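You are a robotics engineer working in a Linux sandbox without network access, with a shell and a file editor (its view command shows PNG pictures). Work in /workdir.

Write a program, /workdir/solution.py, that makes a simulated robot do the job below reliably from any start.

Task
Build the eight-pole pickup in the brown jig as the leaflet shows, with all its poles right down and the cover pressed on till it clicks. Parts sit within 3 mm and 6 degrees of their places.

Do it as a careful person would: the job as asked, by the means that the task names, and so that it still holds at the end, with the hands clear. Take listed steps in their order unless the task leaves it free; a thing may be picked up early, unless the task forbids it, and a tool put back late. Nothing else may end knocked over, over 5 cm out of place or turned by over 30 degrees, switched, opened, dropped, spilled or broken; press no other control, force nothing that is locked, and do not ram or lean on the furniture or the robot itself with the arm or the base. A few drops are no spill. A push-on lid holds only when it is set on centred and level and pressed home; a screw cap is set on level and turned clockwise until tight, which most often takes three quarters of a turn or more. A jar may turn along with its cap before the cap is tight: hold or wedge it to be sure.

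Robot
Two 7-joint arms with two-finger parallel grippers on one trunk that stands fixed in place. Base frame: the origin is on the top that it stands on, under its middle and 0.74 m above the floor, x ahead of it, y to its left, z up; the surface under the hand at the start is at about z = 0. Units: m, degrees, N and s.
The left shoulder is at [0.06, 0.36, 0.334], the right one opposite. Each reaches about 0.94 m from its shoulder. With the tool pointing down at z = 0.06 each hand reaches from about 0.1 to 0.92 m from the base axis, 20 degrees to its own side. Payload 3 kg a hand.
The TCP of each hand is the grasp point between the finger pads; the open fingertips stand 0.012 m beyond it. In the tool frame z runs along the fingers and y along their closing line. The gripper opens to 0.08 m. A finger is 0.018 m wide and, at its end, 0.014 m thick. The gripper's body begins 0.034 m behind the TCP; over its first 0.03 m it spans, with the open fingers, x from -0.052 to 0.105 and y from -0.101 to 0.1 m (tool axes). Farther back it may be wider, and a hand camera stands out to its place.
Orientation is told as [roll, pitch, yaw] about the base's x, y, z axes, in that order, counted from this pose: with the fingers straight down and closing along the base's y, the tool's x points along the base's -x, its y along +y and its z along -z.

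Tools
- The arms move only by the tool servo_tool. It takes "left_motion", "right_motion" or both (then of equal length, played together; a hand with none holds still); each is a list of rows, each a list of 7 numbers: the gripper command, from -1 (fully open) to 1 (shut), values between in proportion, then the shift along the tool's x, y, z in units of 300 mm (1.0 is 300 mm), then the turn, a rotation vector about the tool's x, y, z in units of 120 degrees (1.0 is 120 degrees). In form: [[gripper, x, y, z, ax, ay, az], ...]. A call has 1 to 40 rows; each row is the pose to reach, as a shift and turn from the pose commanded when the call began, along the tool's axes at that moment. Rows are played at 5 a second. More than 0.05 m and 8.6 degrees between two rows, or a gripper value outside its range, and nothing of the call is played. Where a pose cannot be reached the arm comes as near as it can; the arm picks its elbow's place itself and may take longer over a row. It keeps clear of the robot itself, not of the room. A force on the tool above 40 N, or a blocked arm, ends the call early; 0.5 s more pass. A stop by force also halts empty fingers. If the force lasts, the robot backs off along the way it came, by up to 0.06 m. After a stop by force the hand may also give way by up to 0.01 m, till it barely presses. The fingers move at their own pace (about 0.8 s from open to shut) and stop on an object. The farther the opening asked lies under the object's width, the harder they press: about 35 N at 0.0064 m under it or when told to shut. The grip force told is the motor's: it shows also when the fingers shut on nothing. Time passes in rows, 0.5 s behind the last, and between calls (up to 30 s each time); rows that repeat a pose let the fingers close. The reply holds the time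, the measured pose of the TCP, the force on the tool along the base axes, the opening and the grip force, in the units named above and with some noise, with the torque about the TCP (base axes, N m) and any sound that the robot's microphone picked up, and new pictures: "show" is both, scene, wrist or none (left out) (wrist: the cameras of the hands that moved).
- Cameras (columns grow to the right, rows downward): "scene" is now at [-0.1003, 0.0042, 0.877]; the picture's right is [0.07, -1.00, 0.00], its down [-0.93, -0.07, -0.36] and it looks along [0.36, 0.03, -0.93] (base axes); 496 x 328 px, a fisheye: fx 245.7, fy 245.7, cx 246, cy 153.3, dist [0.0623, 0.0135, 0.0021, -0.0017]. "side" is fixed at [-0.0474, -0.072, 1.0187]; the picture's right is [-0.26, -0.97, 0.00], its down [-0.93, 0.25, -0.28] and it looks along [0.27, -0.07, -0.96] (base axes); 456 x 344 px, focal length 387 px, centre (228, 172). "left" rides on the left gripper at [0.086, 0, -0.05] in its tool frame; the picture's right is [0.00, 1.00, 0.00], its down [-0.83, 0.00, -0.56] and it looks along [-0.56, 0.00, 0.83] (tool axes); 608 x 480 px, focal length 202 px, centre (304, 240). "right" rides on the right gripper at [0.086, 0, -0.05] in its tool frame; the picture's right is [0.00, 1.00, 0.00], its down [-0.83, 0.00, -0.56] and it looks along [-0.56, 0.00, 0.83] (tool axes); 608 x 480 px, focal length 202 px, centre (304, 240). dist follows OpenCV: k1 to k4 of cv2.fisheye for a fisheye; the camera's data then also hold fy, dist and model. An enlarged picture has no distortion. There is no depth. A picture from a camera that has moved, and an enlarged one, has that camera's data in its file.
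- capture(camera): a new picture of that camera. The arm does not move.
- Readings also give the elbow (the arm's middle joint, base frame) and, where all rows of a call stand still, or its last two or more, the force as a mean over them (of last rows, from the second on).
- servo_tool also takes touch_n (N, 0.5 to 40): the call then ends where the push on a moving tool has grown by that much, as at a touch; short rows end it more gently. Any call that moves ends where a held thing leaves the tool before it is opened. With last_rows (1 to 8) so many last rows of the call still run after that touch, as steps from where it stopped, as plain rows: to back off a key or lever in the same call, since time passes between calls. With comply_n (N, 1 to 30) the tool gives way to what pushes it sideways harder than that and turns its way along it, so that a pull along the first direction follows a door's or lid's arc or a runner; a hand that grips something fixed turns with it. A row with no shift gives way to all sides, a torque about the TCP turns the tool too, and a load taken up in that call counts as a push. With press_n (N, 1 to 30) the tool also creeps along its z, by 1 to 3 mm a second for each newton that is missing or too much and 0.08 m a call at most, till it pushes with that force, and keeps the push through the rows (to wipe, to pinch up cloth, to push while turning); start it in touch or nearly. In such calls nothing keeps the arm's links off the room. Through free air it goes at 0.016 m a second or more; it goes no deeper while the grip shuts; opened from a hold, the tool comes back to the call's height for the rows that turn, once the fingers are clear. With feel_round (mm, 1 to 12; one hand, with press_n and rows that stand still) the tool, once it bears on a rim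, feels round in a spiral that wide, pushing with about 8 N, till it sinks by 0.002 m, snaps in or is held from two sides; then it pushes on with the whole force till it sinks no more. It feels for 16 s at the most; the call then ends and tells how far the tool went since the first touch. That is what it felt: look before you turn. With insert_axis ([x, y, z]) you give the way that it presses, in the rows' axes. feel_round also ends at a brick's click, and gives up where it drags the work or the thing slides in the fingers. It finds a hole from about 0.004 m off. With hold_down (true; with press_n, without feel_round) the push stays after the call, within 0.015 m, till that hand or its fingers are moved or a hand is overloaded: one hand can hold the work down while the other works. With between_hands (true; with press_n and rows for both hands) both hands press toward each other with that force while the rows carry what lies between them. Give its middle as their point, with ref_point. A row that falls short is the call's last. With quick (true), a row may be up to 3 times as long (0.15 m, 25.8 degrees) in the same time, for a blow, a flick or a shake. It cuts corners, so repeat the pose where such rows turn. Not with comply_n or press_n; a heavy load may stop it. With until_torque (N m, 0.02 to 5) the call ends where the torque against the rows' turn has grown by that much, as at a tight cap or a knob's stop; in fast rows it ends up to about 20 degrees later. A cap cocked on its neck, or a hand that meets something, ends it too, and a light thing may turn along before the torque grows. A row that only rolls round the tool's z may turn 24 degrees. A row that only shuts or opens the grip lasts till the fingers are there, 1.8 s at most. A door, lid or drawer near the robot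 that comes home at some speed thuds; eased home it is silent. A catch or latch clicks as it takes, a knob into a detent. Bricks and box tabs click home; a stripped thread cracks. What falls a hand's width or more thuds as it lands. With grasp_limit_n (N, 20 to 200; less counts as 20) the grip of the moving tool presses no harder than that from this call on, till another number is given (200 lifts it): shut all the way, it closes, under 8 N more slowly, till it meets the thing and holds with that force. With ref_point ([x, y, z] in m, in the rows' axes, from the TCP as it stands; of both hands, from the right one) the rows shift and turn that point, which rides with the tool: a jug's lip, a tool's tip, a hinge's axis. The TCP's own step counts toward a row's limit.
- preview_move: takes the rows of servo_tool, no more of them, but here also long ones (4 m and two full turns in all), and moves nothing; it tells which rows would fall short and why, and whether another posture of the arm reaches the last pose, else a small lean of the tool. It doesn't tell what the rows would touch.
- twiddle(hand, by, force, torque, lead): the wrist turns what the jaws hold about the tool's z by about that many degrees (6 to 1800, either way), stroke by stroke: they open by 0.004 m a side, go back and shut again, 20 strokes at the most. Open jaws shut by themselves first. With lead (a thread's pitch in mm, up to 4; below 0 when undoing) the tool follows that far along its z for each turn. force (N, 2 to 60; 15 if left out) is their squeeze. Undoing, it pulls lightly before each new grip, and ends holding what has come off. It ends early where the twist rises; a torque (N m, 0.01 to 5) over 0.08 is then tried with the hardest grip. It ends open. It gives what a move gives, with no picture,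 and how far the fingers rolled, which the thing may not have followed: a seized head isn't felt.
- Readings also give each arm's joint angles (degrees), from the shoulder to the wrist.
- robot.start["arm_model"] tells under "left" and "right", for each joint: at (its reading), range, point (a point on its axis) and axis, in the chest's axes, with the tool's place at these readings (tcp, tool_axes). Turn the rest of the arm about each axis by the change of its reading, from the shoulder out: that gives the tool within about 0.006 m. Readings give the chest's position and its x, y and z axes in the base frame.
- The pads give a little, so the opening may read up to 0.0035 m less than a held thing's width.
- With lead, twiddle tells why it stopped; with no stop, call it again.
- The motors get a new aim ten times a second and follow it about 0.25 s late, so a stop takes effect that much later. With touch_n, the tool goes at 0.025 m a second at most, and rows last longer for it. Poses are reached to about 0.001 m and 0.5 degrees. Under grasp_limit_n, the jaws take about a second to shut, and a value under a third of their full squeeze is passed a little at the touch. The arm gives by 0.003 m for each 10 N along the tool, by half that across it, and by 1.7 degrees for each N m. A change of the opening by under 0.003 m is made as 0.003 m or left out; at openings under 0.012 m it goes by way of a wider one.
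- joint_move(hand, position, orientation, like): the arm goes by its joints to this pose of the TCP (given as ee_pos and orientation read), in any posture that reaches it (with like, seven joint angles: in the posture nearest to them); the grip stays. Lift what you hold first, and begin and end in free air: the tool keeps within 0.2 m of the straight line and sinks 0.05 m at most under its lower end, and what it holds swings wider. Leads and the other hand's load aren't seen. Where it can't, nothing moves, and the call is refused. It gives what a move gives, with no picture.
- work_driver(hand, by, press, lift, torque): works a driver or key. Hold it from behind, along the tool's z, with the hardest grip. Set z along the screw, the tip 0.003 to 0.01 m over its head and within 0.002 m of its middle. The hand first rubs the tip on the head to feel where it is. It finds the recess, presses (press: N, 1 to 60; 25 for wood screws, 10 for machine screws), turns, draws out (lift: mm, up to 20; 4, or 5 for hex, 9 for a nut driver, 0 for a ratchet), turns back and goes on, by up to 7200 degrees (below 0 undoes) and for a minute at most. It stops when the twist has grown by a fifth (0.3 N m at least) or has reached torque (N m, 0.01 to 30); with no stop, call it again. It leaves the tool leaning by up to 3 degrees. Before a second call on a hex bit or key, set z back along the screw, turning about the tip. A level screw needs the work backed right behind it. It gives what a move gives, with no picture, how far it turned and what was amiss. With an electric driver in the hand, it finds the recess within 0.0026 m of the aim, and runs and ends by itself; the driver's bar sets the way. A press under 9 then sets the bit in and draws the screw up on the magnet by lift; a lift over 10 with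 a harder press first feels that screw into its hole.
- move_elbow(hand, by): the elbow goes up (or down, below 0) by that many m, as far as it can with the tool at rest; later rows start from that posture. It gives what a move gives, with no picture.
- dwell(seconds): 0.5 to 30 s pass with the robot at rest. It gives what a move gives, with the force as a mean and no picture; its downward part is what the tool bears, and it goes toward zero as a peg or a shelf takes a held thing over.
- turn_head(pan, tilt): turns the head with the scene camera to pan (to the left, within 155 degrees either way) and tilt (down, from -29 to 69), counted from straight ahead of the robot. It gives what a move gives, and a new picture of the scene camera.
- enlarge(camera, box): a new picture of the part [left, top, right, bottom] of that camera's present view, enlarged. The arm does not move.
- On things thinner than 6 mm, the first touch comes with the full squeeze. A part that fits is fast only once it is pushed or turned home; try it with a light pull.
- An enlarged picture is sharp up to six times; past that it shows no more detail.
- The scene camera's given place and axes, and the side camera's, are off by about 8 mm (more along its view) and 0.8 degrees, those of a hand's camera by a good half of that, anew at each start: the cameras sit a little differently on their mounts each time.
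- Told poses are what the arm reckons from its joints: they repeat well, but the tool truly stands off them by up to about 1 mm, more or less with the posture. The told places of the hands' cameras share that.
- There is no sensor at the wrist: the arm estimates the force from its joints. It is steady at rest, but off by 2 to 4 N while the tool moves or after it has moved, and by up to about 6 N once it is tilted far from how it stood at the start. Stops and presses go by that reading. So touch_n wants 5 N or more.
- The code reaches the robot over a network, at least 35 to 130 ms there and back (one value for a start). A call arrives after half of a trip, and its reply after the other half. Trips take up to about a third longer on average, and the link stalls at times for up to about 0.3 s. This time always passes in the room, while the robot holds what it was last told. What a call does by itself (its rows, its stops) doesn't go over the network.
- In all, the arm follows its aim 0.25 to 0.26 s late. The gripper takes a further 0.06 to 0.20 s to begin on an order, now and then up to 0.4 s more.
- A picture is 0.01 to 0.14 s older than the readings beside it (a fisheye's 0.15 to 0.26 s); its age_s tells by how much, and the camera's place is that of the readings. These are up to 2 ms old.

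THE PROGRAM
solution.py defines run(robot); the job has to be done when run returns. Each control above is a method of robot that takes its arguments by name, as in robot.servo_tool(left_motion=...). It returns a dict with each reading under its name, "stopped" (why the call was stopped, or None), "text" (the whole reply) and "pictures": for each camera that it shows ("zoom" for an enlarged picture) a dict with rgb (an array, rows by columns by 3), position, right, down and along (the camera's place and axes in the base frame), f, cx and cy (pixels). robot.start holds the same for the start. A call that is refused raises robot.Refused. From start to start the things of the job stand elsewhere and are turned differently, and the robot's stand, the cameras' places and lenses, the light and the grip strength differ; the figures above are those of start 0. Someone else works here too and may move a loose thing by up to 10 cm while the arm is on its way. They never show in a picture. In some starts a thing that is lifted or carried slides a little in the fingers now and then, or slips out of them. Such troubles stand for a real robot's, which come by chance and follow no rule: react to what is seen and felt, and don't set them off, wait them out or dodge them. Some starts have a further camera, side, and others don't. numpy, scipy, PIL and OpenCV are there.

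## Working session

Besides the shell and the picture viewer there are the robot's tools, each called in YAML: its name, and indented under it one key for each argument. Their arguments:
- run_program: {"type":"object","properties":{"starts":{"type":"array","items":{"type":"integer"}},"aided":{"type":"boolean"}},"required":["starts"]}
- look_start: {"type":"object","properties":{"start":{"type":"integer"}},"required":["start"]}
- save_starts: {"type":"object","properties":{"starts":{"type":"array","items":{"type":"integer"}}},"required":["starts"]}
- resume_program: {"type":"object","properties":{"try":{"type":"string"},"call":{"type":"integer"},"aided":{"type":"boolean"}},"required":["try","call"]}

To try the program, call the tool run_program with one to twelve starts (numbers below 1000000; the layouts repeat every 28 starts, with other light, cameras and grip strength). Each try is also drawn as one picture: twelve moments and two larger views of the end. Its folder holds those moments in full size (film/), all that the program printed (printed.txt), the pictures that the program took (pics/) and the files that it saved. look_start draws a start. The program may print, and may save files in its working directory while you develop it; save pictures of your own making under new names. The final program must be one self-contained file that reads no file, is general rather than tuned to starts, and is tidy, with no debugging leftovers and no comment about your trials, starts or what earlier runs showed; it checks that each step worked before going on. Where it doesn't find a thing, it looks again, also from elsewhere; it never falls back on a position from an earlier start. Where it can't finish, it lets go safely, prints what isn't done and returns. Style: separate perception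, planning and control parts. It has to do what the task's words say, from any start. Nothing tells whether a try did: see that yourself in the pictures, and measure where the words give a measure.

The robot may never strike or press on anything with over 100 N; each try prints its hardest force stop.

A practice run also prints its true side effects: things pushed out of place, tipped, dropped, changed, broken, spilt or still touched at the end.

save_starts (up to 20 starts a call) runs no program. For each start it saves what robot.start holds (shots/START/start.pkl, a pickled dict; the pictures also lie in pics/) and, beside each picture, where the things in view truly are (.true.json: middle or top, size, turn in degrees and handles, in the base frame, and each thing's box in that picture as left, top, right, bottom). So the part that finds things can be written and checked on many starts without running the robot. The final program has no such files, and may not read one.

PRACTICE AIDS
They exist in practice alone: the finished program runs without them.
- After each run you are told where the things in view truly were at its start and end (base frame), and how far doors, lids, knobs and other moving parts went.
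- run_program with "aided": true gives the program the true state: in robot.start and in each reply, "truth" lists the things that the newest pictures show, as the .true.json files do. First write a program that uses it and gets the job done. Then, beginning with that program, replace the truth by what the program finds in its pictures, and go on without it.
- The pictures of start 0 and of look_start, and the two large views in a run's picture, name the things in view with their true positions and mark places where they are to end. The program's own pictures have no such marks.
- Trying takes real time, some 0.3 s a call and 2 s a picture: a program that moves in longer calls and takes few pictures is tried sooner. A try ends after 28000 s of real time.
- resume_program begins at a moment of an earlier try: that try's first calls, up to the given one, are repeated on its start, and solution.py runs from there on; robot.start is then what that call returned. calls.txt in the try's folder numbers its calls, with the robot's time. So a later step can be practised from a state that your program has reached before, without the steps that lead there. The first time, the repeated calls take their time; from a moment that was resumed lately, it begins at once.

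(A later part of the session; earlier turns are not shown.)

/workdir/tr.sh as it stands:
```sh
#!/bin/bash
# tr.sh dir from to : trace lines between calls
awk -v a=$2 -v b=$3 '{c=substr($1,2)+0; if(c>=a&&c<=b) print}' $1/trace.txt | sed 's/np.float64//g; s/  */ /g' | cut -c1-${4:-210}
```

run_program:
  starts: [13,14,15,16,17,18,19,20]

```text
start 13: the program ran to its end; ended at 404 s after 365 calls; force stops 0; side effects: none; picture: runs/018_start13/film.png
truly, at the start (base frame, m): brass baseplate middle [0.148, -0.087, 0.009], turned 75.0 degrees; flat ceramic magnet middle [0.358, -0.394, 0.003], turned -147.0 degrees; wound copper coil middle [0.255, -0.395, 0.006], turned -16.0 degrees; wound copper coil middle [0.132, -0.226, 0.006], turned 88.0 degrees; steel pole piece middle [0.262, -0.089, 0.012], turned 25.0 degrees; steel pole piece middle [0.188, -0.299, 0.012], turned 5.0 degrees; steel pole piece middle [0.227, -0.147, 0.012], turned 129.0 degrees; steel pole piece middle [0.223, -0.314, 0.012], turned -30.0 degrees; steel pole piece middle [0.365, -0.273, 0.012], turned 15.0 degrees; steel pole piece middle [0.258, -0.143, 0.012], turned -168.0 degrees; steel pole piece middle [0.431, -0.082, 0.012], turned -48.0 degrees; steel pole piece middle [0.185, -0.204, 0.012], turned -9.0 degrees; cream pickup cover middle [0.351, -0.067, 0.008], turned 130.0 degrees; pickup leaflet middle [0.571, -0.204, 0.133], turned -92.0 degrees; boxed pickup middle [0.225, -0.46, 0.018], turned 0.0 degrees; boxed tuner set middle [0.3, -0.575, 0.017], turned -90.0 degrees
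truly, at the end (base frame, m): brass baseplate middle [0.326, -0.196, 0.023], turned 90.0 degrees; flat ceramic magnet middle [0.326, -0.196, 0.019], turned -90.0 degrees; wound copper coil middle [0.337, -0.196, 0.028], turned 90.0 degrees; wound copper coil middle [0.314, -0.196, 0.028], turned 89.0 degrees; steel pole piece middle [0.337, -0.187, 0.028], turned 25.0 degrees; steel pole piece middle [0.337, -0.225, 0.028], turned 3.0 degrees; steel pole piece middle [0.314, -0.206, 0.028], turned 128.0 degrees; steel pole piece middle [0.337, -0.168, 0.028], turned -1.0 degrees; steel pole piece middle [0.314, -0.168, 0.028], turned 14.0 degrees; steel pole piece middle [0.314, -0.187, 0.028], turned -172.0 degrees; steel pole piece middle [0.337, -0.206, 0.028], turned -63.0 degrees; steel pole piece middle [0.313, -0.225, 0.028], turned 5.0 degrees; cream pickup cover middle [0.326, -0.196, 0.029], turned 90.0 degrees; pickup leaflet middle [0.571, -0.204, 0.133], turned -92.0 degrees; brown shipping carton back top flap middle [0.204, -0.78, 0.011], turned to 0.0 degrees (shut 90.0, open 0.0); boxed bridge middle [0.3, -0.82, 0.014], turned -90.0 degrees
truly, parts that move: brown shipping carton back top flap turns from 90 (shut) to 0 (open) degrees: 0 at the start, 0 to 0 on the way, 0 at the end; brown shipping carton left top flap turns from 90 (shut) to 0 (open) degrees: 0 at the start, 0 to 0 on the way, 0 at the end; brown shipping carton left wall turns from 90 (shut) to 0 (open) degrees: 2 at the start, 2 to 2 on the way, 2 at the end
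[74] Setback: the magnet is not where it was.
[365] The pickup is built.
real 611 calls 365

start 14: the program ran to its end; ended at 107 s after 101 calls; force stops 0; side effects: none; picture: runs/018_start14/film.png
truly, at the start (base frame, m): brass baseplate middle [0.197, -0.298, 0.009], turned -82.0 degrees; flat ceramic magnet middle [0.254, -0.545, 0.003], turned 149.0 degrees; wound copper coil middle [0.33, -0.481, 0.006], turned -2.0 degrees; wound copper coil middle [0.425, -0.308, 0.006], turned 108.0 degrees; steel pole piece middle [0.276, -0.426, 0.012], turned -178.0 degrees; steel pole piece middle [0.344, -0.318, 0.012], turned 38.0 degrees; steel pole piece middle [0.257, -0.254, 0.012], turned -145.0 degrees; steel pole piece middle [0.133, -0.497, 0.012], turned -62.0 degrees; steel pole piece middle [0.21, -0.472, 0.012], turned -119.0 degrees; steel pole piece middle [0.24, -0.477, 0.012], turned 81.0 degrees; steel pole piece middle [0.34, -0.55, 0.012], turned -73.0 degrees; steel pole piece middle [0.278, -0.33, 0.012], turned 57.0 degrees; cream pickup cover middle [0.335, -0.265, 0.008], turned 0.0 degrees; brown shipping carton left bottom flap middle [0.03, -0.8, 0.008], turned to 0.0 degrees (shut 90.0, open 0.0); brown shipping carton left wall middle [0.115, -0.8, 0.008], turned to 2.0 degrees (shut 90.0, open 0.0); brown shipping carton front bottom flap middle [0.026, -0.83, 0.002], turned to 0.0 degrees (shut 90.0, open 0.0)
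truly, at the end (base frame, m): brass baseplate middle [0.197, -0.298, 0.009], turned -82.0 degrees; flat ceramic magnet middle [0.254, -0.545, 0.003], turned 149.0 degrees; wound copper coil middle [0.33, -0.481, 0.006], turned -2.0 degrees; wound copper coil middle [0.425, -0.308, 0.006], turned 108.0 degrees; steel pole piece middle [0.276, -0.426, 0.012], turned -178.0 degrees; steel pole piece middle [0.344, -0.318, 0.012], turned 38.0 degrees; steel pole piece middle [0.257, -0.254, 0.012], turned -145.0 degrees; steel pole piece middle [0.133, -0.497, 0.012], turned -62.0 degrees; steel pole piece middle [0.21, -0.472, 0.012], turned -119.0 degrees; steel pole piece middle [0.24, -0.477, 0.012], turned 81.0 degrees; steel pole piece middle [0.34, -0.55, 0.012], turned -73.0 degrees; steel pole piece middle [0.278, -0.33, 0.012], turned 57.0 degrees; cream pickup cover middle [0.335, -0.265, 0.008], turned 0.0 degrees; boxed tuner set middle [0.3, -0.775, 0.017], turned -90.0 degrees; brown shipping carton left top flap middle [0.2, -0.8, 0.008], turned to 0.0 degrees (shut 90.0, open 0.0); boxed pickup middle [0.225, -0.66, 0.018], turned 0.0 degrees
truly, parts that move: brown shipping carton left bottom flap turns from 90 (shut) to 0 (open) degrees: 0 at the start, 0 to 0 on the way, 0 at the end; brown shipping carton left wall turns from 90 (shut) to 0 (open) degrees: 2 at the start, 2 to 2 on the way, 2 at the end; brown shipping carton front bottom flap turns from 90 (shut) to 0 (open) degrees: 0 at the start, 0 to 0 on the way, 0 at the end; brown shipping carton left top flap turns from 90 (shut) to 0 (open) degrees: 0 at the start, 0 to 0 on the way, 0 at the end; brown shipping carton front top flap turns from 90 (shut) to 0 (open) degrees: 0 at the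 start, 0 to 0 on the way, 0 at the end
[54] Setback: the left arm finds no way to [ 194. -297.   16.].
[60] Setback: the right arm finds no way to [ 193. -299.   17.].
[66] Setback: the right arm finds no way to [ 194. -297.   16.].
[83] Setback: the left arm finds no way to [ 191. -300.   16.].
[92] Setback: the left arm finds no way to [ 190. -296.   16.].
[92] Not put in: baseplate, magnet, coil, coil, pole, pole, pole, pole, pole, pole, pole, pole, cover
real 187 calls 92

start 15: the program ran to its end; ended at 491 s after 423 calls; force stops 0; side effects: none; picture: runs/018_start15/film.png
truly, at the start (base frame, m): brass baseplate middle [0.162, -0.25, 0.009], turned 114.0 degrees; flat ceramic magnet middle [0.088, -0.124, 0.003], turned 21.0 degrees; wound copper coil middle [0.3, -0.319, 0.006], turned -55.0 degrees; wound copper coil middle [0.452, -0.079, 0.006], turned -102.0 degrees; steel pole piece middle [0.372, -0.221, 0.012], turned 147.0 degrees; steel pole piece middle [0.432, -0.171, 0.012], turned 52.0 degrees; steel pole piece middle [0.41, -0.133, 0.012], turned 164.0 degrees; steel pole piece middle [0.39, -0.017, 0.012], turned 124.0 degrees; cream pickup cover middle [0.266, -0.036, 0.008], turned -3.0 degrees; pickup leaflet middle [0.587, -0.126, 0.133], turned -91.0 degrees; carton leaflet middle [0.504, -0.72, 0.133], turned -90.0 degrees; teal guitar body middle [0.346, 0.221, 0.035], turned -90.0 degrees; boxed tuner set middle [0.3, -0.575, 0.017], turned -90.0 degrees; hardware leaflet middle [0.614, 0.38, 0.133], turned -90.0 degrees; boxed pickup middle [0.225, -0.46, 0.018], turned 0.0 degrees; boxed knob set middle [0.3, -0.7, 0.015], turned -90.0 degrees
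truly, at the end (base frame, m): brass baseplate middle [0.325, -0.196, 0.023], turned 90.0 degrees; flat ceramic magnet middle [0.325, -0.195, 0.019], turned -90.0 degrees; wound copper coil middle [0.314, -0.196, 0.028], turned -90.0 degrees; wound copper coil middle [0.337, -0.195, 0.028], turned -90.0 degrees; steel pole piece middle [0.314, -0.225, 0.028], turned -60.0 degrees; steel pole piece middle [0.314, -0.168, 0.028], turned 150.0 degrees; steel pole piece middle [0.337, -0.224, 0.028], turned -42.0 degrees; steel pole piece middle [0.337, -0.168, 0.028], turned 37.0 degrees; steel pole piece middle [0.314, -0.187, 0.028], turned 11.0 degrees; steel pole piece middle [0.338, -0.187, 0.028], turned 148.0 degrees; steel pole piece middle [0.337, -0.205, 0.028], turned 109.0 degrees; steel pole piece middle [0.314, -0.206, 0.028], turned 104.0 degrees; cream pickup cover middle [0.325, -0.196, 0.029], turned -90.0 degrees; pickup leaflet middle [0.587, -0.126, 0.133], turned -91.0 degrees; brown shipping carton back top flap middle [0.204, -0.78, 0.011], turned to 0.0 degrees (shut 90.0, open 0.0); boxed bridge middle [0.3, -0.82, 0.014], turned -90.0 degrees
truly, parts that move: brown shipping carton left top flap turns from 90 (shut) to 0 (open) degrees: 0 at the start, 0 to 0 on the way, 0 at the end; brown shipping carton front top flap turns from 90 (shut) to 0 (open) degrees: 0 at the start, 0 to 0 on the way, 0 at the end; brown shipping carton back top flap turns from 90 (shut) to 0 (open) degrees: 0 at the start, 0 to 0 on the way, 0 at the end; brown shipping carton left wall turns from 90 (shut) to 0 (open) degrees: 2 at the start, 2 to 2 on the way, 2 at the end; brown shipping carton back wall turns from 90 (shut) to 0 (open) degrees: 178 at the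 start, 178 to 178 on the way, 178 at the end
[242] Setback: the pole does not show in the fingers.
[341] Setback: the pole is not where it was.
[423] The pickup is built.
real 725 calls 423

start 16: the program ran to its end; ended at 280 s after 285 calls; force stops 0; side effects: none; picture: runs/018_start16/film.png
truly, at the start (base frame, m): brass baseplate middle [0.204, -0.053, 0.009], turned 32.0 degrees; flat ceramic magnet middle [0.3, -0.396, 0.003], turned -21.0 degrees; wound copper coil middle [0.096, -0.21, 0.006], turned 22.0 degrees; wound copper coil middle [0.375, -0.407, 0.006], turned 106.0 degrees; steel pole piece middle [0.387, -0.298, 0.012], turned -49.0 degrees; steel pole piece middle [0.461, -0.083, 0.012], turned 167.0 degrees; steel pole piece middle [0.374, -0.195, 0.012], turned -25.0 degrees; steel pole piece middle [0.302, -0.304, 0.012], turned -140.0 degrees; steel pole piece middle [0.25, -0.258, 0.012], turned -12.0 degrees; steel pole piece middle [0.219, -0.182, 0.012], turned 118.0 degrees; steel pole piece middle [0.374, -0.131, 0.012], turned -163.0 degrees; cream pickup cover middle [0.331, -0.06, 0.008], turned -21.0 degrees; pickup leaflet middle [0.582, -0.166, 0.133], turned -90.0 degrees; boxed pickup middle [0.225, -0.46, 0.018], turned 0.0 degrees; boxed tuner set middle [0.3, -0.575, 0.017], turned -90.0 degrees; brown shipping carton left top flap middle [0.2, -0.6, 0.008], turned to 0.0 degrees (shut 90.0, open 0.0)
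truly, at the end (base frame, m): brass baseplate middle [0.325, -0.196, 0.023], turned 90.0 degrees; flat ceramic magnet middle [0.326, -0.196, 0.019], turned 90.0 degrees; wound copper coil middle [0.313, -0.196, 0.028], turned -90.0 degrees; wound copper coil middle [0.375, -0.407, 0.006], turned 106.0 degrees; steel pole piece middle [0.387, -0.298, 0.012], turned -49.0 degrees; steel pole piece middle [0.461, -0.083, 0.012], turned 167.0 degrees; steel pole piece middle [0.374, -0.195, 0.012], turned -25.0 degrees; steel pole piece middle [0.302, -0.304, 0.012], turned -140.0 degrees; steel pole piece middle [0.25, -0.258, 0.012], turned -12.0 degrees; steel pole piece middle [0.219, -0.182, 0.012], turned 118.0 degrees; steel pole piece middle [0.374, -0.131, 0.012], turned -163.0 degrees; steel pole piece middle [0.169, -0.182, 0.012], turned -135.0 degrees; cream pickup cover middle [0.331, -0.06, 0.008], turned -21.0 degrees; brown shipping carton back top flap middle [0.204, -0.78, 0.011], turned to 0.0 degrees (shut 90.0, open 0.0); boxed bridge middle [0.3, -0.82, 0.014], turned -90.0 degrees; boxed knob set middle [0.3, -0.7, 0.015], turned -90.0 degrees
truly, parts that move: brown shipping carton left top flap turns from 90 (shut) to 0 (open) degrees: 0 at the start, 0 to 0 on the way, 0 at the end; brown shipping carton back top flap turns from 90 (shut) to 0 (open) degrees: 0 at the start, 0 to 0 on the way, 0 at the end; brown shipping carton left wall turns from 90 (shut) to 0 (open) degrees: 2 at the start, 2 to 2 on the way, 2 at the end; brown shipping carton left bottom flap turns from 90 (shut) to 0 (open) degrees: 0 at the start, 0 to 0 on the way, 0 at the end
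[143] Setback: no coil is found where it can be taken.
[179] Setback: no coil is found where it can be taken.
[215] Setback: no coil is found where it can be taken.
[249] Setback: no coil is found where it can be taken.
[285] Setback: no coil is found where it can be taken.
[285] Not put in: coil, pole, pole, pole, pole, pole, pole, pole, pole, cover
real 502 calls 285

start 17: the program ran to its end; ended at 419 s after 383 calls; force stops 0; side effects: none; picture: runs/018_start17/film.png
truly, at the start (base frame, m): brass baseplate middle [0.237, -0.213, 0.009], turned 54.0 degrees; flat ceramic magnet middle [0.193, -0.381, 0.003], turned -49.0 degrees; wound copper coil middle [0.125, -0.156, 0.006], turned 109.0 degrees; wound copper coil middle [0.438, -0.143, 0.006], turned -124.0 degrees; steel pole piece middle [0.364, -0.296, 0.012], turned -16.0 degrees; steel pole piece middle [0.256, -0.291, 0.012], turned -104.0 degrees; steel pole piece middle [0.381, -0.141, 0.012], turned 31.0 degrees; steel pole piece middle [0.371, -0.214, 0.012], turned 123.0 degrees; steel pole piece middle [0.303, -0.369, 0.012], turned 164.0 degrees; steel pole piece middle [0.372, -0.25, 0.012], turned -27.0 degrees; steel pole piece middle [0.236, -0.098, 0.012], turned -97.0 degrees; steel pole piece middle [0.311, -0.301, 0.012], turned -129.0 degrees; cream pickup cover middle [0.294, -0.033, 0.008], turned 0.0 degrees; boxed pickup middle [0.225, -0.46, 0.018], turned 0.0 degrees; pickup leaflet middle [0.588, -0.145, 0.133], turned -91.0 degrees; boxed tuner set middle [0.3, -0.575, 0.017], turned -90.0 degrees
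truly, at the end (base frame, m): brass baseplate middle [0.325, -0.196, 0.023], turned 90.0 degrees; flat ceramic magnet middle [0.325, -0.196, 0.019], turned -90.0 degrees; wound copper coil middle [0.313, -0.196, 0.028], turned 90.0 degrees; wound copper coil middle [0.337, -0.196, 0.028], turned -90.0 degrees; steel pole piece middle [0.337, -0.206, 0.028], turned -17.0 degrees; steel pole piece middle [0.337, -0.168, 0.028], turned -89.0 degrees; steel pole piece middle [0.312, -0.186, 0.028], turned 30.0 degrees; steel pole piece middle [0.313, -0.167, 0.028], turned 126.0 degrees; steel pole piece middle [0.337, -0.225, 0.028], turned 179.0 degrees; steel pole piece middle [0.312, -0.205, 0.028], turned -26.0 degrees; steel pole piece middle [0.337, -0.187, 0.028], turned -83.0 degrees; steel pole piece middle [0.312, -0.224, 0.028], turned -129.0 degrees; cream pickup cover middle [0.325, -0.196, 0.029], turned -90.0 degrees; pickup leaflet middle [0.588, -0.145, 0.133], turned -91.0 degrees; brown shipping carton back top flap middle [0.204, -0.78, 0.011], turned to 0.0 degrees (shut 90.0, open 0.0); boxed bridge middle [0.3, -0.82, 0.014], turned -90.0 degrees
truly, parts that move: brown shipping carton left top flap turns from 90 (shut) to 0 (open) degrees: 0 at the start, 0 to 0 on the way, 0 at the end; brown shipping carton back top flap turns from 90 (shut) to 0 (open) degrees: 0 at the start, 0 to 0 on the way, 0 at the end
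[78] Setback: the magnet is not where it was.
[383] The pickup is built.
real 633 calls 383

start 18: the program ran to its end; ended at 358 s after 328 calls; force stops 0; side effects: none; picture: runs/018_start18/film.png
truly, at the start (base frame, m): brass baseplate middle [0.231, -0.081, 0.009], turned -103.0 degrees; flat ceramic magnet middle [0.23, -0.356, 0.003], turned 7.0 degrees; wound copper coil middle [0.253, -0.255, 0.006], turned 135.0 degrees; wound copper coil middle [0.414, -0.061, 0.006], turned 96.0 degrees; steel pole piece middle [0.304, -0.014, 0.012], turned 145.0 degrees; steel pole piece middle [0.33, -0.281, 0.012], turned -111.0 degrees; steel pole piece middle [0.198, -0.324, 0.012], turned 170.0 degrees; steel pole piece middle [0.278, -0.181, 0.012], turned -112.0 degrees; steel pole piece middle [0.236, -0.342, 0.012], turned 145.0 degrees; steel pole piece middle [0.151, -0.07, 0.012], turned -104.0 degrees; steel pole piece middle [0.4, -0.156, 0.012], turned 141.0 degrees; cream pickup cover middle [0.333, -0.092, 0.008], turned 4.0 degrees; boxed tuner set middle [0.3, -0.575, 0.017], turned -90.0 degrees; boxed pickup middle [0.225, -0.46, 0.018], turned 0.0 degrees; pickup leaflet middle [0.59, -0.237, 0.133], turned -89.0 degrees; brown shipping carton left top flap middle [0.2, -0.6, 0.008], turned to 0.0 degrees (shut 90.0, open 0.0)
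truly, at the end (base frame, m): brass baseplate middle [0.324, -0.196, 0.023], turned -90.0 degrees; flat ceramic magnet middle [0.324, -0.196, 0.019], turned 90.0 degrees; wound copper coil middle [0.313, -0.196, 0.028], turned 90.0 degrees; wound copper coil middle [0.336, -0.196, 0.028], turned 90.0 degrees; steel pole piece middle [0.335, -0.167, 0.028], turned 145.0 degrees; steel pole piece middle [0.312, -0.206, 0.028], turned -113.0 degrees; steel pole piece middle [0.335, -0.206, 0.028], turned -92.0 degrees; steel pole piece middle [0.335, -0.225, 0.028], turned 169.0 degrees; steel pole piece middle [0.313, -0.167, 0.028], turned -112.0 degrees; steel pole piece middle [0.313, -0.225, 0.028], turned 161.0 degrees; steel pole piece middle [0.335, -0.186, 0.028], turned -89.0 degrees; steel pole piece middle [0.312, -0.187, 0.028], turned 141.0 degrees; cream pickup cover middle [0.324, -0.196, 0.029], turned -90.0 degrees; pickup leaflet middle [0.59, -0.237, 0.133], turned -89.0 degrees; brown shipping carton back top flap middle [0.204, -0.78, 0.011], turned to 0.0 degrees (shut 90.0, open 0.0); boxed bridge middle [0.3, -0.82, 0.014], turned -90.0 degrees
truly, parts that move: brown shipping carton left top flap turns from 90 (shut) to 0 (open) degrees: 0 at the start, 0 to 0 on the way, 0 at the end; brown shipping carton back top flap turns from 90 (shut) to 0 (open) degrees: 0 at the start, 0 to 0 on the way, 0 at the end; brown shipping carton left wall turns from 90 (shut) to 0 (open) degrees: 2 at the start, 2 to 2 on the way, 2 at the end
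[117] Setback: there is less room round the coil than it seemed.
[328] The pickup is built.
real 552 calls 328

start 19: the program ran to its end; ended at 364 s after 351 calls; force stops 0; side effects: none; picture: runs/018_start19/film.png
truly, at the start (base frame, m): brass baseplate middle [0.193, -0.14, 0.009], turned -91.0 degrees; flat ceramic magnet middle [0.206, -0.289, 0.003], turned 87.0 degrees; wound copper coil middle [0.261, -0.351, 0.006], turned 99.0 degrees; wound copper coil middle [0.403, -0.065, 0.006], turned -62.0 degrees; steel pole piece middle [0.236, -0.068, 0.012], turned 19.0 degrees; steel pole piece middle [0.18, -0.015, 0.012], turned 62.0 degrees; steel pole piece middle [0.072, -0.193, 0.012], turned -178.0 degrees; steel pole piece middle [0.387, -0.408, 0.012], turned -62.0 degrees; steel pole piece middle [0.451, -0.165, 0.012], turned -96.0 degrees; cream pickup cover middle [0.307, -0.033, 0.008], turned 3.0 degrees; pickup leaflet middle [0.586, -0.141, 0.133], turned -89.0 degrees; carton leaflet middle [0.504, -0.72, 0.133], turned -90.0 degrees; boxed tuner set middle [0.3, -0.575, 0.017], turned -90.0 degrees; boxed pickup middle [0.225, -0.46, 0.018], turned 0.0 degrees; boxed knob set middle [0.3, -0.7, 0.015], turned -90.0 degrees; hardware leaflet middle [0.614, 0.38, 0.133], turned -90.0 degrees
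truly, at the end (base frame, m): brass baseplate middle [0.324, -0.196, 0.023], turned -90.0 degrees; flat ceramic magnet middle [0.324, -0.195, 0.019], turned 90.0 degrees; wound copper coil middle [0.336, -0.196, 0.028], turned 89.0 degrees; wound copper coil middle [0.312, -0.196, 0.028], turned -90.0 degrees; steel pole piece middle [0.312, -0.225, 0.028], turned 19.0 degrees; steel pole piece middle [0.336, -0.168, 0.028], turned 59.0 degrees; steel pole piece middle [0.072, -0.193, 0.012], turned -178.0 degrees; steel pole piece middle [0.312, -0.167, 0.028], turned -23.0 degrees; steel pole piece middle [0.336, -0.206, 0.028], turned -63.0 degrees; steel pole piece middle [0.311, -0.205, 0.028], turned -110.0 degrees; steel pole piece middle [0.336, -0.187, 0.028], turned 35.0 degrees; steel pole piece middle [0.312, -0.187, 0.028], turned 65.0 degrees; cream pickup cover middle [0.307, -0.033, 0.008], turned 3.0 degrees; teal guitar body middle [0.346, 0.221, 0.035], turned -90.0 degrees; pickup leaflet middle [0.586, -0.141, 0.133], turned -89.0 degrees; brown shipping carton back top flap middle [0.204, -0.78, 0.011], turned to 0.0 degrees (shut 90.0, open 0.0)
truly, parts that move: brown shipping carton left top flap turns from 90 (shut) to 0 (open) degrees: 0 at the start, 0 to 0 on the way, 0 at the end; brown shipping carton back top flap turns from 90 (shut) to 0 (open) degrees: 0 at the start, 0 to 0 on the way, 0 at the end; brown shipping carton left wall turns from 90 (shut) to 0 (open) degrees: 2 at the start, 2 to 2 on the way, 2 at the end
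[127] Setback: the left arm finds no way to [ 257. -332.   19.].
[136] Setback: the left arm finds no way to [ 257. -332.   19.].
[259] Setback: the left arm finds no way to [  71. -193.   27.].
[328] Setback: the left arm finds no way to [  71. -193.   27.].
[335] Setback: the left arm finds no way to [  71. -193.   27.].
[335] Not put in: pole, cover
real 547 calls 335

start 20: the program ran to its end; ended at 416 s after 376 calls; force stops 0; side effects: none; picture: runs/018_start20/film.png
truly, at the start (base frame, m): brass baseplate middle [0.101, -0.139, 0.009], turned 22.0 degrees; flat ceramic magnet middle [0.185, -0.139, 0.003], turned 108.0 degrees; wound copper coil middle [0.199, -0.314, 0.006], turned -5.0 degrees; wound copper coil middle [0.431, -0.117, 0.006], turned -75.0 degrees; steel pole piece middle [0.319, -0.312, 0.012], turned -151.0 degrees; steel pole piece middle [0.374, -0.115, 0.012], turned 71.0 degrees; steel pole piece middle [0.266, -0.185, 0.012], turned -46.0 degrees; steel pole piece middle [0.349, -0.39, 0.012], turned -110.0 degrees; steel pole piece middle [0.331, -0.275, 0.012], turned -49.0 degrees; steel pole piece middle [0.366, -0.327, 0.012], turned -10.0 degrees; steel pole piece middle [0.372, -0.205, 0.012], turned -163.0 degrees; steel pole piece middle [0.4, -0.018, 0.012], turned 103.0 degrees; cream pickup cover middle [0.289, -0.068, 0.008], turned 128.0 degrees; pickup leaflet middle [0.579, -0.15, 0.133], turned -90.0 degrees; boxed tuner set middle [0.3, -0.575, 0.017], turned -90.0 degrees; boxed pickup middle [0.225, -0.46, 0.018], turned 0.0 degrees
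truly, at the end (base frame, m): brass baseplate middle [0.326, -0.196, 0.023], turned 90.0 degrees; flat ceramic magnet middle [0.325, -0.195, 0.019], turned 90.0 degrees; wound copper coil middle [0.314, -0.196, 0.028], turned 90.0 degrees; wound copper coil middle [0.338, -0.196, 0.028], turned 90.0 degrees; steel pole piece middle [0.314, -0.225, 0.028], turned -152.0 degrees; steel pole piece middle [0.339, -0.186, 0.028], turned 69.0 degrees; steel pole piece middle [0.314, -0.187, 0.028], turned -46.0 degrees; steel pole piece middle [0.338, -0.225, 0.028], turned -111.0 degrees; steel pole piece middle [0.314, -0.205, 0.028], turned -46.0 degrees; steel pole piece middle [0.338, -0.167, 0.028], turned -14.0 degrees; steel pole piece middle [0.314, -0.168, 0.028], turned -164.0 degrees; steel pole piece middle [0.338, -0.205, 0.028], turned 89.0 degrees; cream pickup cover middle [0.326, -0.196, 0.029], turned 90.0 degrees; pickup leaflet middle [0.579, -0.15, 0.133], turned -90.0 degrees; brown shipping carton back top flap middle [0.204, -0.78, 0.011], turned to 0.0 degrees (shut 90.0, open 0.0); boxed bridge middle [0.3, -0.82, 0.014], turned -90.0 degrees
truly, parts that move: brown shipping carton back top flap turns from 90 (shut) to 0 (open) degrees: 0 at the start, 0 to 0 on the way, 0 at the end; brown shipping carton left top flap turns from 90 (shut) to 0 (open) degrees: 0 at the start, 0 to 0 on the way, 0 at the end
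[376] The pickup is built.
real 621 calls 376
```

```bash
cd /workdir; ./tr.sh runs/018_start14 40 92 260 | grep -v "sighting\|SURVEY"; echo; ./tr.sh runs/018_start19 120 137 260 | grep -v sighting; ./tr.sh runs/018_start19 254 260 260
```

```text
[46] MOVE baseplate ('left', 'baseplate', 'drag', 4.7, '[ 194. -297. 16. -172. -12.]', 2.0, '[ 208. -296. 16. 163. -12.]')
[47] SHORT 7 [ 194. -297. 83. -172. -12.] row 6, 7 (row 6: the arm would meet the robot's body; short by 0.037 m and 0.0 degrees; no clear posture reaches the last pose from here; it does with the tool turned by [-15.0, -2.0, 3.0] degrees abo
[48] SHORT 13 [ 194. -297. 83. -172. -12.] row 12, 13 (row 12: the arm would meet the robot's body; short by 0.005 m and 0.0 degrees; no clear posture reaches the last pose from here; it does with the tool turned by [-15.0, -2.0, 3.0] degrees 
[49] l jump t=49 [ 255. -126. 281. -47. 8.] True q [ 62. 2. 3. 124. 12. 60. 12.] dq 0 w 79.8 
[50] l jump t=51 [ 238. -227. 183. -110. -4.] True q [ 65. 23. 6. 110. 11. 51. -46.] dq 2 w 79.8 
[50] l jump t=51 [ 238. -227. 183. -110. -4.] False q [ 65. 23. 6. 110. 11. 51. -46.] dq 59 w 79.8 
[51] l jump t=52 [ 237. -227. 272. -110. -5.] True q [ 68. 16. 3. 106. 12. 61. -45.] dq 0 w 79.8 
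[52] l jump t=53 [ 235. -235. 258. -115. -5.] True q [ 68. 18. 4. 105. 11. 60. -49.] dq 0 w 79.8 
[52] l jump t=53 [ 235. -235. 258. -115. -5.] False q [ 68. 18. 4. 105. 11. 60. -49.] dq 56 w 79.8 
[52] l jump t=53 [ 235. -235. 258. -115. -5.] False q [ 68. 18. 4. 105. 11. 60. -49.] dq 48 w 79.8 
[53] SHORT 4 [ 194. -297. 83. -172. -12.] row 3, 4 (row 3: the arm would meet the robot's body; short by 0.01 m and 0.0 degrees; no clear posture reaches the last pose from here; it does with the tool turned by [-15.0, -2.0, 3.0] degrees abou
[54] SHORT 8 [ 194. -297. 83. -172. -12.] row 7, 8 (row 7: the arm would meet the robot's body; short by 0.006 m and 0.0 degrees; no clear posture reaches the last pose from here; it does with the tool turned by [-15.0, -2.0, 3.0] degrees abo
[54] !! Setback: the left arm finds no way to [ 194. -297. 16.].
[54] MOVE baseplate ('right', 'baseplate', 'drag', 20.7, '[ 193. -299. 17. -152. -22.]', 2.0, '[ 207. -297. 17. -177. -22.]')
[56] l follow t=59 [ 280.4 -100.1 330.4 -0.2 -0.1] err [ 0.4 -0.1 0.4] F [-2.1 -1.6 -1.5] w 2.5 
[57] l jump t=62 [454. 445. 425. -0. -1.] True q [-12. -29. -1. 134. -0. 74. -12.] dq 1 w 2.5 
[58] r jump t=64 [ 350. -500. 330. 0. 15.] True q [-23. -32. 0. 148. -6. 78. -21.] dq 1 w 79.8 
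[59] SHORT 6 [ 193. -299. 84. -152. -22.] row 2, 3, 4, 5, 6 (row 2: the arm would meet the robot's body; short by 0.052 m and 22.0 degrees; another posture of the arm reaches the last pose)
[60] SHORT 11 [ 193. -299. 84. -152. -22.] row 4, 5, 6, 7, 8, 9, 10, 11 (row 4: the arm would meet the robot's body; short by 0.012 m and 7.0 degrees; another posture of the arm reaches the last pose)
[60] !! Setback: the right arm finds no way to [ 193. -299. 17.].
[60] MOVE baseplate ('right', 'baseplate', 'drag', 18.6, '[ 194. -297. 16. -172. -12.]', 2.0, '[ 208. -296. 16. 163. -12.]')
[61] r jump t=68 [ 330. -468. 400. 2. -0.] True q [-20. -50. -1. 151. -1. 79. -23.] dq 0 w 79.8 
[62] r jump t=69 [ 410. -516. 343. 31. 11.] True q [ -8. -35. -6. 154. -34. 57. -24.] dq 0 w 79.8 
[63] r jump t=71 [ 476. -351. 180. 116. 30.] True q [ 13. -9. -15. 158. -93. 20. -25.] dq 1 w 79.8 
[64] r jump t=74 [ 194. -297. 53. -172. -12.] True q [ 38. 16. -27. 162. -151. -16. -25.] dq 1 w 79.8 
[65] SHORT 3 [ 194. -297. 83. -172. -12.] row 2 (row 2: the arm would meet the robot's body; short by 0.034 m and 0.0 degrees; another posture of the arm reaches the last pose)
[66] SHORT 5 [ 194. -297. 83. -172. -12.] row 5 (row 5: the arm would meet the robot's body; short by 0.066 m and 0.0 degrees; another posture of the arm reaches the last pose)
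[66] !! Setback: the right arm finds no way to [ 194. -297. 16.].
[66] MOVE baseplate ('left', 'baseplate', 'drag', 10.7, '[ 191. -300. 16. -152. -12.]', 2.0, '[ 205. -295. 16. 158. -12.]')
[67] r jump t=78 [ 362. -212. 100. 157. 20.] True q [ 38. 1. -22. 160. -116. 5. -24.] dq 1 w 79.8 
[68] r jump t=80 [ 466. -243. 293. 91. 20.] True q [ 32. -26. -9. 156. -58. 42. -19.] dq 1 w 79.8 
[69] r jump t=82 [ 300. -216. 400. 46. -0.] True q [ 31. -53. 0. 152. 0. 80. -16.] dq 0 w 79.8 
[70] r jump t=84 [ 350. -501. 330. -0. 15.] True q [ 13. -37. -32. 147. -21. 83. -5.] dq 1 w 79.8 
[72] r follow t=86 [ 349.8 -500.4 330.5 0.1 15.1] err [-0.2 -0.4 0.5] F [ 0.8 0.3 -0.4] w 0.9 
[73] r jump t=88 [ 227. -780. 439. -45. 0.] True q [ 9. -45. -56. 121. -36. 89. 8.] dq 2 w 0.9 
[74] l jump t=90 [ 279. -100. 330. 0. -0.] True q [ 46. -7. 18. 126. 2. 60. 63.] dq 3 w 2.5 
[75] SHORT 6 [ 191. -300. 83. -152. -12.] row 4, 5, 6 (row 4: the arm would meet the robot's body; short by 0.007 m and 3.0 degrees; no clear posture reaches the last pose from here; it does with the tool turned by [-14.0, 4.0, 2.0] degrees a
[76] SHORT 11 [ 191. -300. 83. -152. -12.] row 10, 11 (row 10: the arm would meet the robot's body; short by 0.033 m and 0.0 degrees; no clear posture reaches the last pose from here; it does with the tool turned by [-14.0, 4.0, 2.0] degrees a
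[77] l jump t=92 [ 270. -154. 293. -31. 2.] True q [ 48. 3. 19. 121. 4. 55. 34.] dq 3 w 2.5 
[78] l jump t=94 [ 240. -245. 188. -92. -6.] True q [ 59. 24. 13. 110. 7. 45. -25.] dq 2 w 2.5 
[78] l jump t=94 [ 240. -245. 188. -92. -6.] False q [ 59. 24. 13. 110. 7. 45. -25.] dq 60 w 2.5 
[79] l jump t=95 [ 240. -245. 277. -92. -6.] True q [ 58. 16. 15. 106. 7. 55. -24.] dq 4 w 2.5 
[80] l jump t=96 [ 238. -253. 262. -97. -6.] True q [ 60. 18. 12. 106. 8. 54. -29.] dq 2 w 2.5 
[80] l jump t=96 [ 238. -253. 262. -97. -6.] False q [ 60. 18. 12. 106. 8. 54. -29.] dq 56 w 2.5 
[81] l jump t=97 [ 238. -253. 352. -97. -6.] True q [ 64. 14. 8. 98. 9. 66. -29.] dq 2 w 2.5 
[81] l jump t=97 [ 238. -253. 352. -97. -6.] False q [ 64. 14. 8. 98. 9. 66. -29.] dq 56 w 2.5 
[82] SHORT 5 [ 191. -300. 83. -152. -12.] row 3, 4, 5 (row 3: the arm would meet the robot's body; short by 0.016 m and 3.0 degrees; no clear posture reaches the last pose from here; it does with the tool turned by [-14.0, 4.0, 2.0] degrees a
[83] SHORT 8 [ 191. -300. 83. -152. -12.] row 7, 8 (row 7: the arm would meet the robot's body; short by 0.031 m and 0.0 degrees; no clear posture reaches the last pose from here; it does with the tool turned by [-14.0, 4.0, 2.0] degrees abou
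[83] !! Setback: the left arm finds no way to [ 191. -300. 16.].
[83] MOVE baseplate ('left', 'baseplate', 'drag', 8.4, '[ 190. -296. 16. 168. -12.]', 2.0, '[ 190. -246. 16. 168. -12.]')
[84] SHORT 5 [ 190. -296. 83. 168. -12.] row 3, 4, 5 (row 3: the arm would meet the robot's body; short by 0.01 m and 3.0 degrees; no clear posture reaches the last pose from here; it does with the tool turned by [-14.0, 3.0, 3.0] degrees ab
[85] SHORT 9 [ 190. -296. 83. 168. -12.] row 8, 9 (row 8: the arm would meet the robot's body; short by 0.031 m and 0.0 degrees; no clear posture reaches the last pose from here; it does with the tool turned by [-14.0, 3.0, 3.0] degrees abou
[86] l jump t=102 [ 228. -285. 246. -132. -9.] True q [ 64. 26. 10. 96. 7. 59. -62.] dq 3 w 2.5 
[86] l jump t=102 [ 228. -285. 246. -132. -9.] False q [ 64. 26. 10. 96. 7. 59. -62.] dq 59 w 2.5 
[87] l jump t=104 [ 228. -284. 336. -132. -9.] True q [ 63. 21. 11. 90. 7. 70. -60.] dq 3 w 2.5 
[88] l jump t=104 [ 227. -290. 315. -137. -9.] True q [ 63. 24. 12. 90. 6. 68. -65.] dq 4 w 2.5 
[88] l jump t=104 [ 227. -290. 315. -137. -9.] False q [ 63. 24. 12. 90. 6. 68. -65.] dq 56 w 2.5 
[89] l jump t=106 [ 227. -290. 406. -136. -9.] True q [ 56. 23. 22. 79. 2. 80. -61.] dq 1 w 2.5 
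[90] l jump t=107 [ 225. -295. 385. -141. -10.] True q [ 55. 24. 22. 80. 2. 79. -65.] dq 3 w 2.5 
[90] l jump t=107 [ 225. -295. 385. -141. -10.] False q [ 55. 24. 22. 80. 2. 79. -65.] dq 56 w 2.5 
[91] SHORT 5 [ 190. -296. 83. 168. -12.] row 3, 4, 5 (row 3: the arm would meet the robot's body; short by 0.025 m and 4.0 degrees; no clear posture reaches the last pose from here; it does with the tool turned by [-14.0, 3.0, 3.0] degrees a
[92] SHORT 9 [ 190. -296. 83. 168. -12.] row 8, 9 (row 8: the arm would meet the robot's body; short by 0.036 m and 0.0 degrees; no clear posture reaches the last pose from here; it does with the tool turned by [-14.0, 3.0, 3.0] degrees abou
[92] !! Setback: the left arm finds no way to [ 190. -296. 16.].
[92] !! Not put in: baseplate, magnet, coil, coil, pole, pole, pole, pole, pole, pole, pole, pole, cover

[120] l follow t=134 [ 312.5 -185.6 54.2 -90. 0. ] err [ 0. 0.5 -0.53] F [ 1.2 -1.2 0. ] w 29.3 
[122] seated_fit coil sup 0.65 n 260 moved [ 0.69 -0.07 0.07 -0.15 0.22 0.08] f 626
[122] SITS coil True rel [ 0.78 -0.06 -0. ]
[122] MOVE coil ('left', 'coil', 'seat', 4.0, '[ 257. -332. 19. -81. 0.]', (33.5), '[ 336. -175. 41. -90. -0.]')
[123] SHORT 4 [ 257. -332. 85. -81. 0.] row 2, 3, 4 (row 2: the arm would meet the robot's body; short by 0.015 m and 1.0 degrees; no clear posture reaches the last pose from here; it does with the tool turned by [-2.0, 15.0, 0.0] degrees a
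[124] SHORT 7 [ 257. -332. 85. -81. 0.] row 5, 6, 7 (row 5: the arm would meet the other arm; short by 0.011 m and 0.0 degrees; no clear posture reaches the last pose from here; it does with the tool turned by [-2.0, 15.0, 0.0] degrees abou
[124] l jump t=134 [ 312. -186. 54. -90. 0.] False q [ 81. 36. -16. 115. 17. 32. -36.] dq 32 w 29.3 
[124] l jump t=134 [ 312. -186. 54. -90. 0.] False q [ 81. 36. -16. 115. 17. 32. -36.] dq 30 w 29.3 
[125] l jump t=137 [ 342. -250. 145. -90. 0.] True q [ 80. 35. -17. 98. 13. 48. -32.] dq 1 w 29.3 
[125] l jump t=137 [ 342. -250. 145. -90. 0.] False q [ 80. 35. -17. 98. 13. 48. -32.] dq 24 w 29.3 
[126] SHORT 3 [ 257. -332. 85. -81. 0.] row 1, 2, 3 (row 1: the arm would meet the other arm; short by 0.012 m and 1.0 degrees; no clear posture reaches the last pose from here; it does with the tool turned by [-2.0, 15.0, 0.0] degrees abou
[127] SHORT 7 [ 257. -332. 85. -81. 0.] row 5, 6, 7 (row 5: the arm would meet the other arm; short by 0.009 m and 0.0 degrees; no clear posture reaches the last pose from here; it does with the tool turned by [-2.0, 15.0, 0.0] degrees abou
[127] !! Setback: the left arm finds no way to [ 257. -332. 19.].
[127] MOVE coil ('left', 'coil', 'seat', 4.6, '[ 257. -332. 19. 99. -0.]', (33.5), '[ 336. -175. 41. 90. 0.]')
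[128] SHORT 7 [ 257. -332. 85. 99. -0.] row 5, 6, 7 (row 5: the arm would meet the robot's body; short by 0.008 m and 9.0 degrees; no clear posture reaches the last pose from here; it does with the tool turned by [-12.0, 9.0, 0.0] degrees a
[129] SHORT 11 [ 257. -332. 85. 99. -0.] row 9, 10, 11 (row 9: the arm would meet the robot's body; short by 0.005 m and 0.0 degrees; no clear posture reaches the last pose from here; it does with the tool turned by [-12.0, 9.0, 0.0] degrees
[130] l jump t=140 [ 322. -273. 122. -133. 1.] True q [ 78. 39. -12. 94. 10. 48. -71.] dq 1 w 29.3 
[131] l jump t=142 [ 290. -304. 88. 162. 1.] True q [ 75. 45. -4. 89. 3. 47. -128.] dq 4 w 29.3 
[131] l jump t=142 [ 290. -304. 88. 162. 1.] False q [ 75. 45. -4. 89. 3. 47. -128.] dq 61 w 29.3 
[132] l jump t=143 [ 289. -305. 178. 162. 1.] True q [ 78. 37. -8. 88. 4. 56. -129.] dq 1 w 29.3 
[133] l jump t=144 [ 287. -308. 168. 157. 1.] True q [ 78. 38. -9. 88. 5. 55. -134.] dq 2 w 29.3 
[133] l jump t=144 [ 287. -308. 168. 157. 1.] False q [ 78. 38. -9. 88. 5. 55. -134.] dq 55 w 29.3 
[134] l jump t=146 [ 257. -332. 315. 98. -0.] True q [ 80. 33. -8. 74. 4. 73. -190.] dq 2 w 29.3 
[134] l jump t=146 [ 257. -332. 315. 98. -0.] False q [ 80. 33. -8. 74. 4. 73. -190.] dq 27 w 29.3 
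[135] SHORT 4 [ 257. -332. 85. 99. -0.] row 2, 3, 4 (row 2: the arm would meet the robot's body; short by 0.058 m and 0.0 degrees; no clear posture reaches the last pose from here; it does with the tool turned by [-12.0, 9.0, 0.0] degrees a
[136] SHORT 8 [ 257. -332. 85. 99. -0.] row 6, 7, 8 (row 6: the arm would meet the robot's body; short by 0.005 m and 0.0 degrees; no clear posture reaches the last pose from here; it does with the tool turned by [-12.0, 9.0, 0.0] degrees a
[136] !! Setback: the left arm finds no way to [ 257. -332. 19.].
[136] MOVE coil ('left', 'coil', 'seat', 6.8, '[ 263. -372. 20. -81. 10.]', (33.5), '[ 336. -215. 42. -90. 10.]')
[137] SHORT 7 [ 263. -372. 86. -81. 10.] row 5, 6, 7 (row 5: joint 2, 7 at its end (1 is at the shoulder); short by 0.022 m and 134.0 degrees; another posture of the arm reaches the last pose)
[254] l jump t=272 [335. 84. 350. -20. -2.] True q [ 43. -28. 5. 144. -5. 65. 29.] dq 0 w 16.3 
[254] l jump t=272 [335. 84. 350. -20. -2.] False q [ 43. -28. 5. 144. -5. 65. 29.] dq 57 w 16.3 
[255] l jump t=273 [335. 84. 440. -20. -3.] True q [ 42. -30. 5. 133. -4. 78. 27.] dq 1 w 16.3 
[255] l jump t=273 [335. 84. 440. -20. -3.] False q [ 42. -30. 5. 133. -4. 78. 27.] dq 60 w 16.3 
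[256] l jump t=275 [384. 34. 530. -20. -2.] True q [ 41. -17. 6. 107. -5. 90. 27.] dq 1 w 16.3 
[257] l jump t=276 [384. -0. 498. -25. -2.] True q [ 42. -13. 8. 109. -6. 85. 25.] dq 2 w 16.3 
[257] l jump t=276 [384. -0. 498. -25. -2.] False q [ 42. -13. 8. 109. -6. 85. 25.] dq 58 w 16.3 
[258] SHORT 6 [ 71. -193. 91. -90. -0.] row 4, 5, 6 (row 4: the arm would meet the other arm; short by 0.028 m and 3.0 degrees; no clear posture reaches the last pose from here; it does with the tool turned by [0.0, 15.0, 0.0] degrees about
[259] SHORT 10 [ 71. -193. 91. -90. -0.] row 8, 10 (row 8: the arm would meet the other arm; short by 0.017 m and 0.0 degrees; no clear posture reaches the last pose from here; it does with the tool turned by [0.0, 15.0, 0.0] degrees about t
[259] !! Setback: the left arm finds no way to [ 71. -193. 27.].
[259] MOVE pole ('left', 'pole', 'seat', 0.4, '[179. -15. 27. -45. -0.]', (20.5), '[ 337. -168. 43. -46. 0.]')
```

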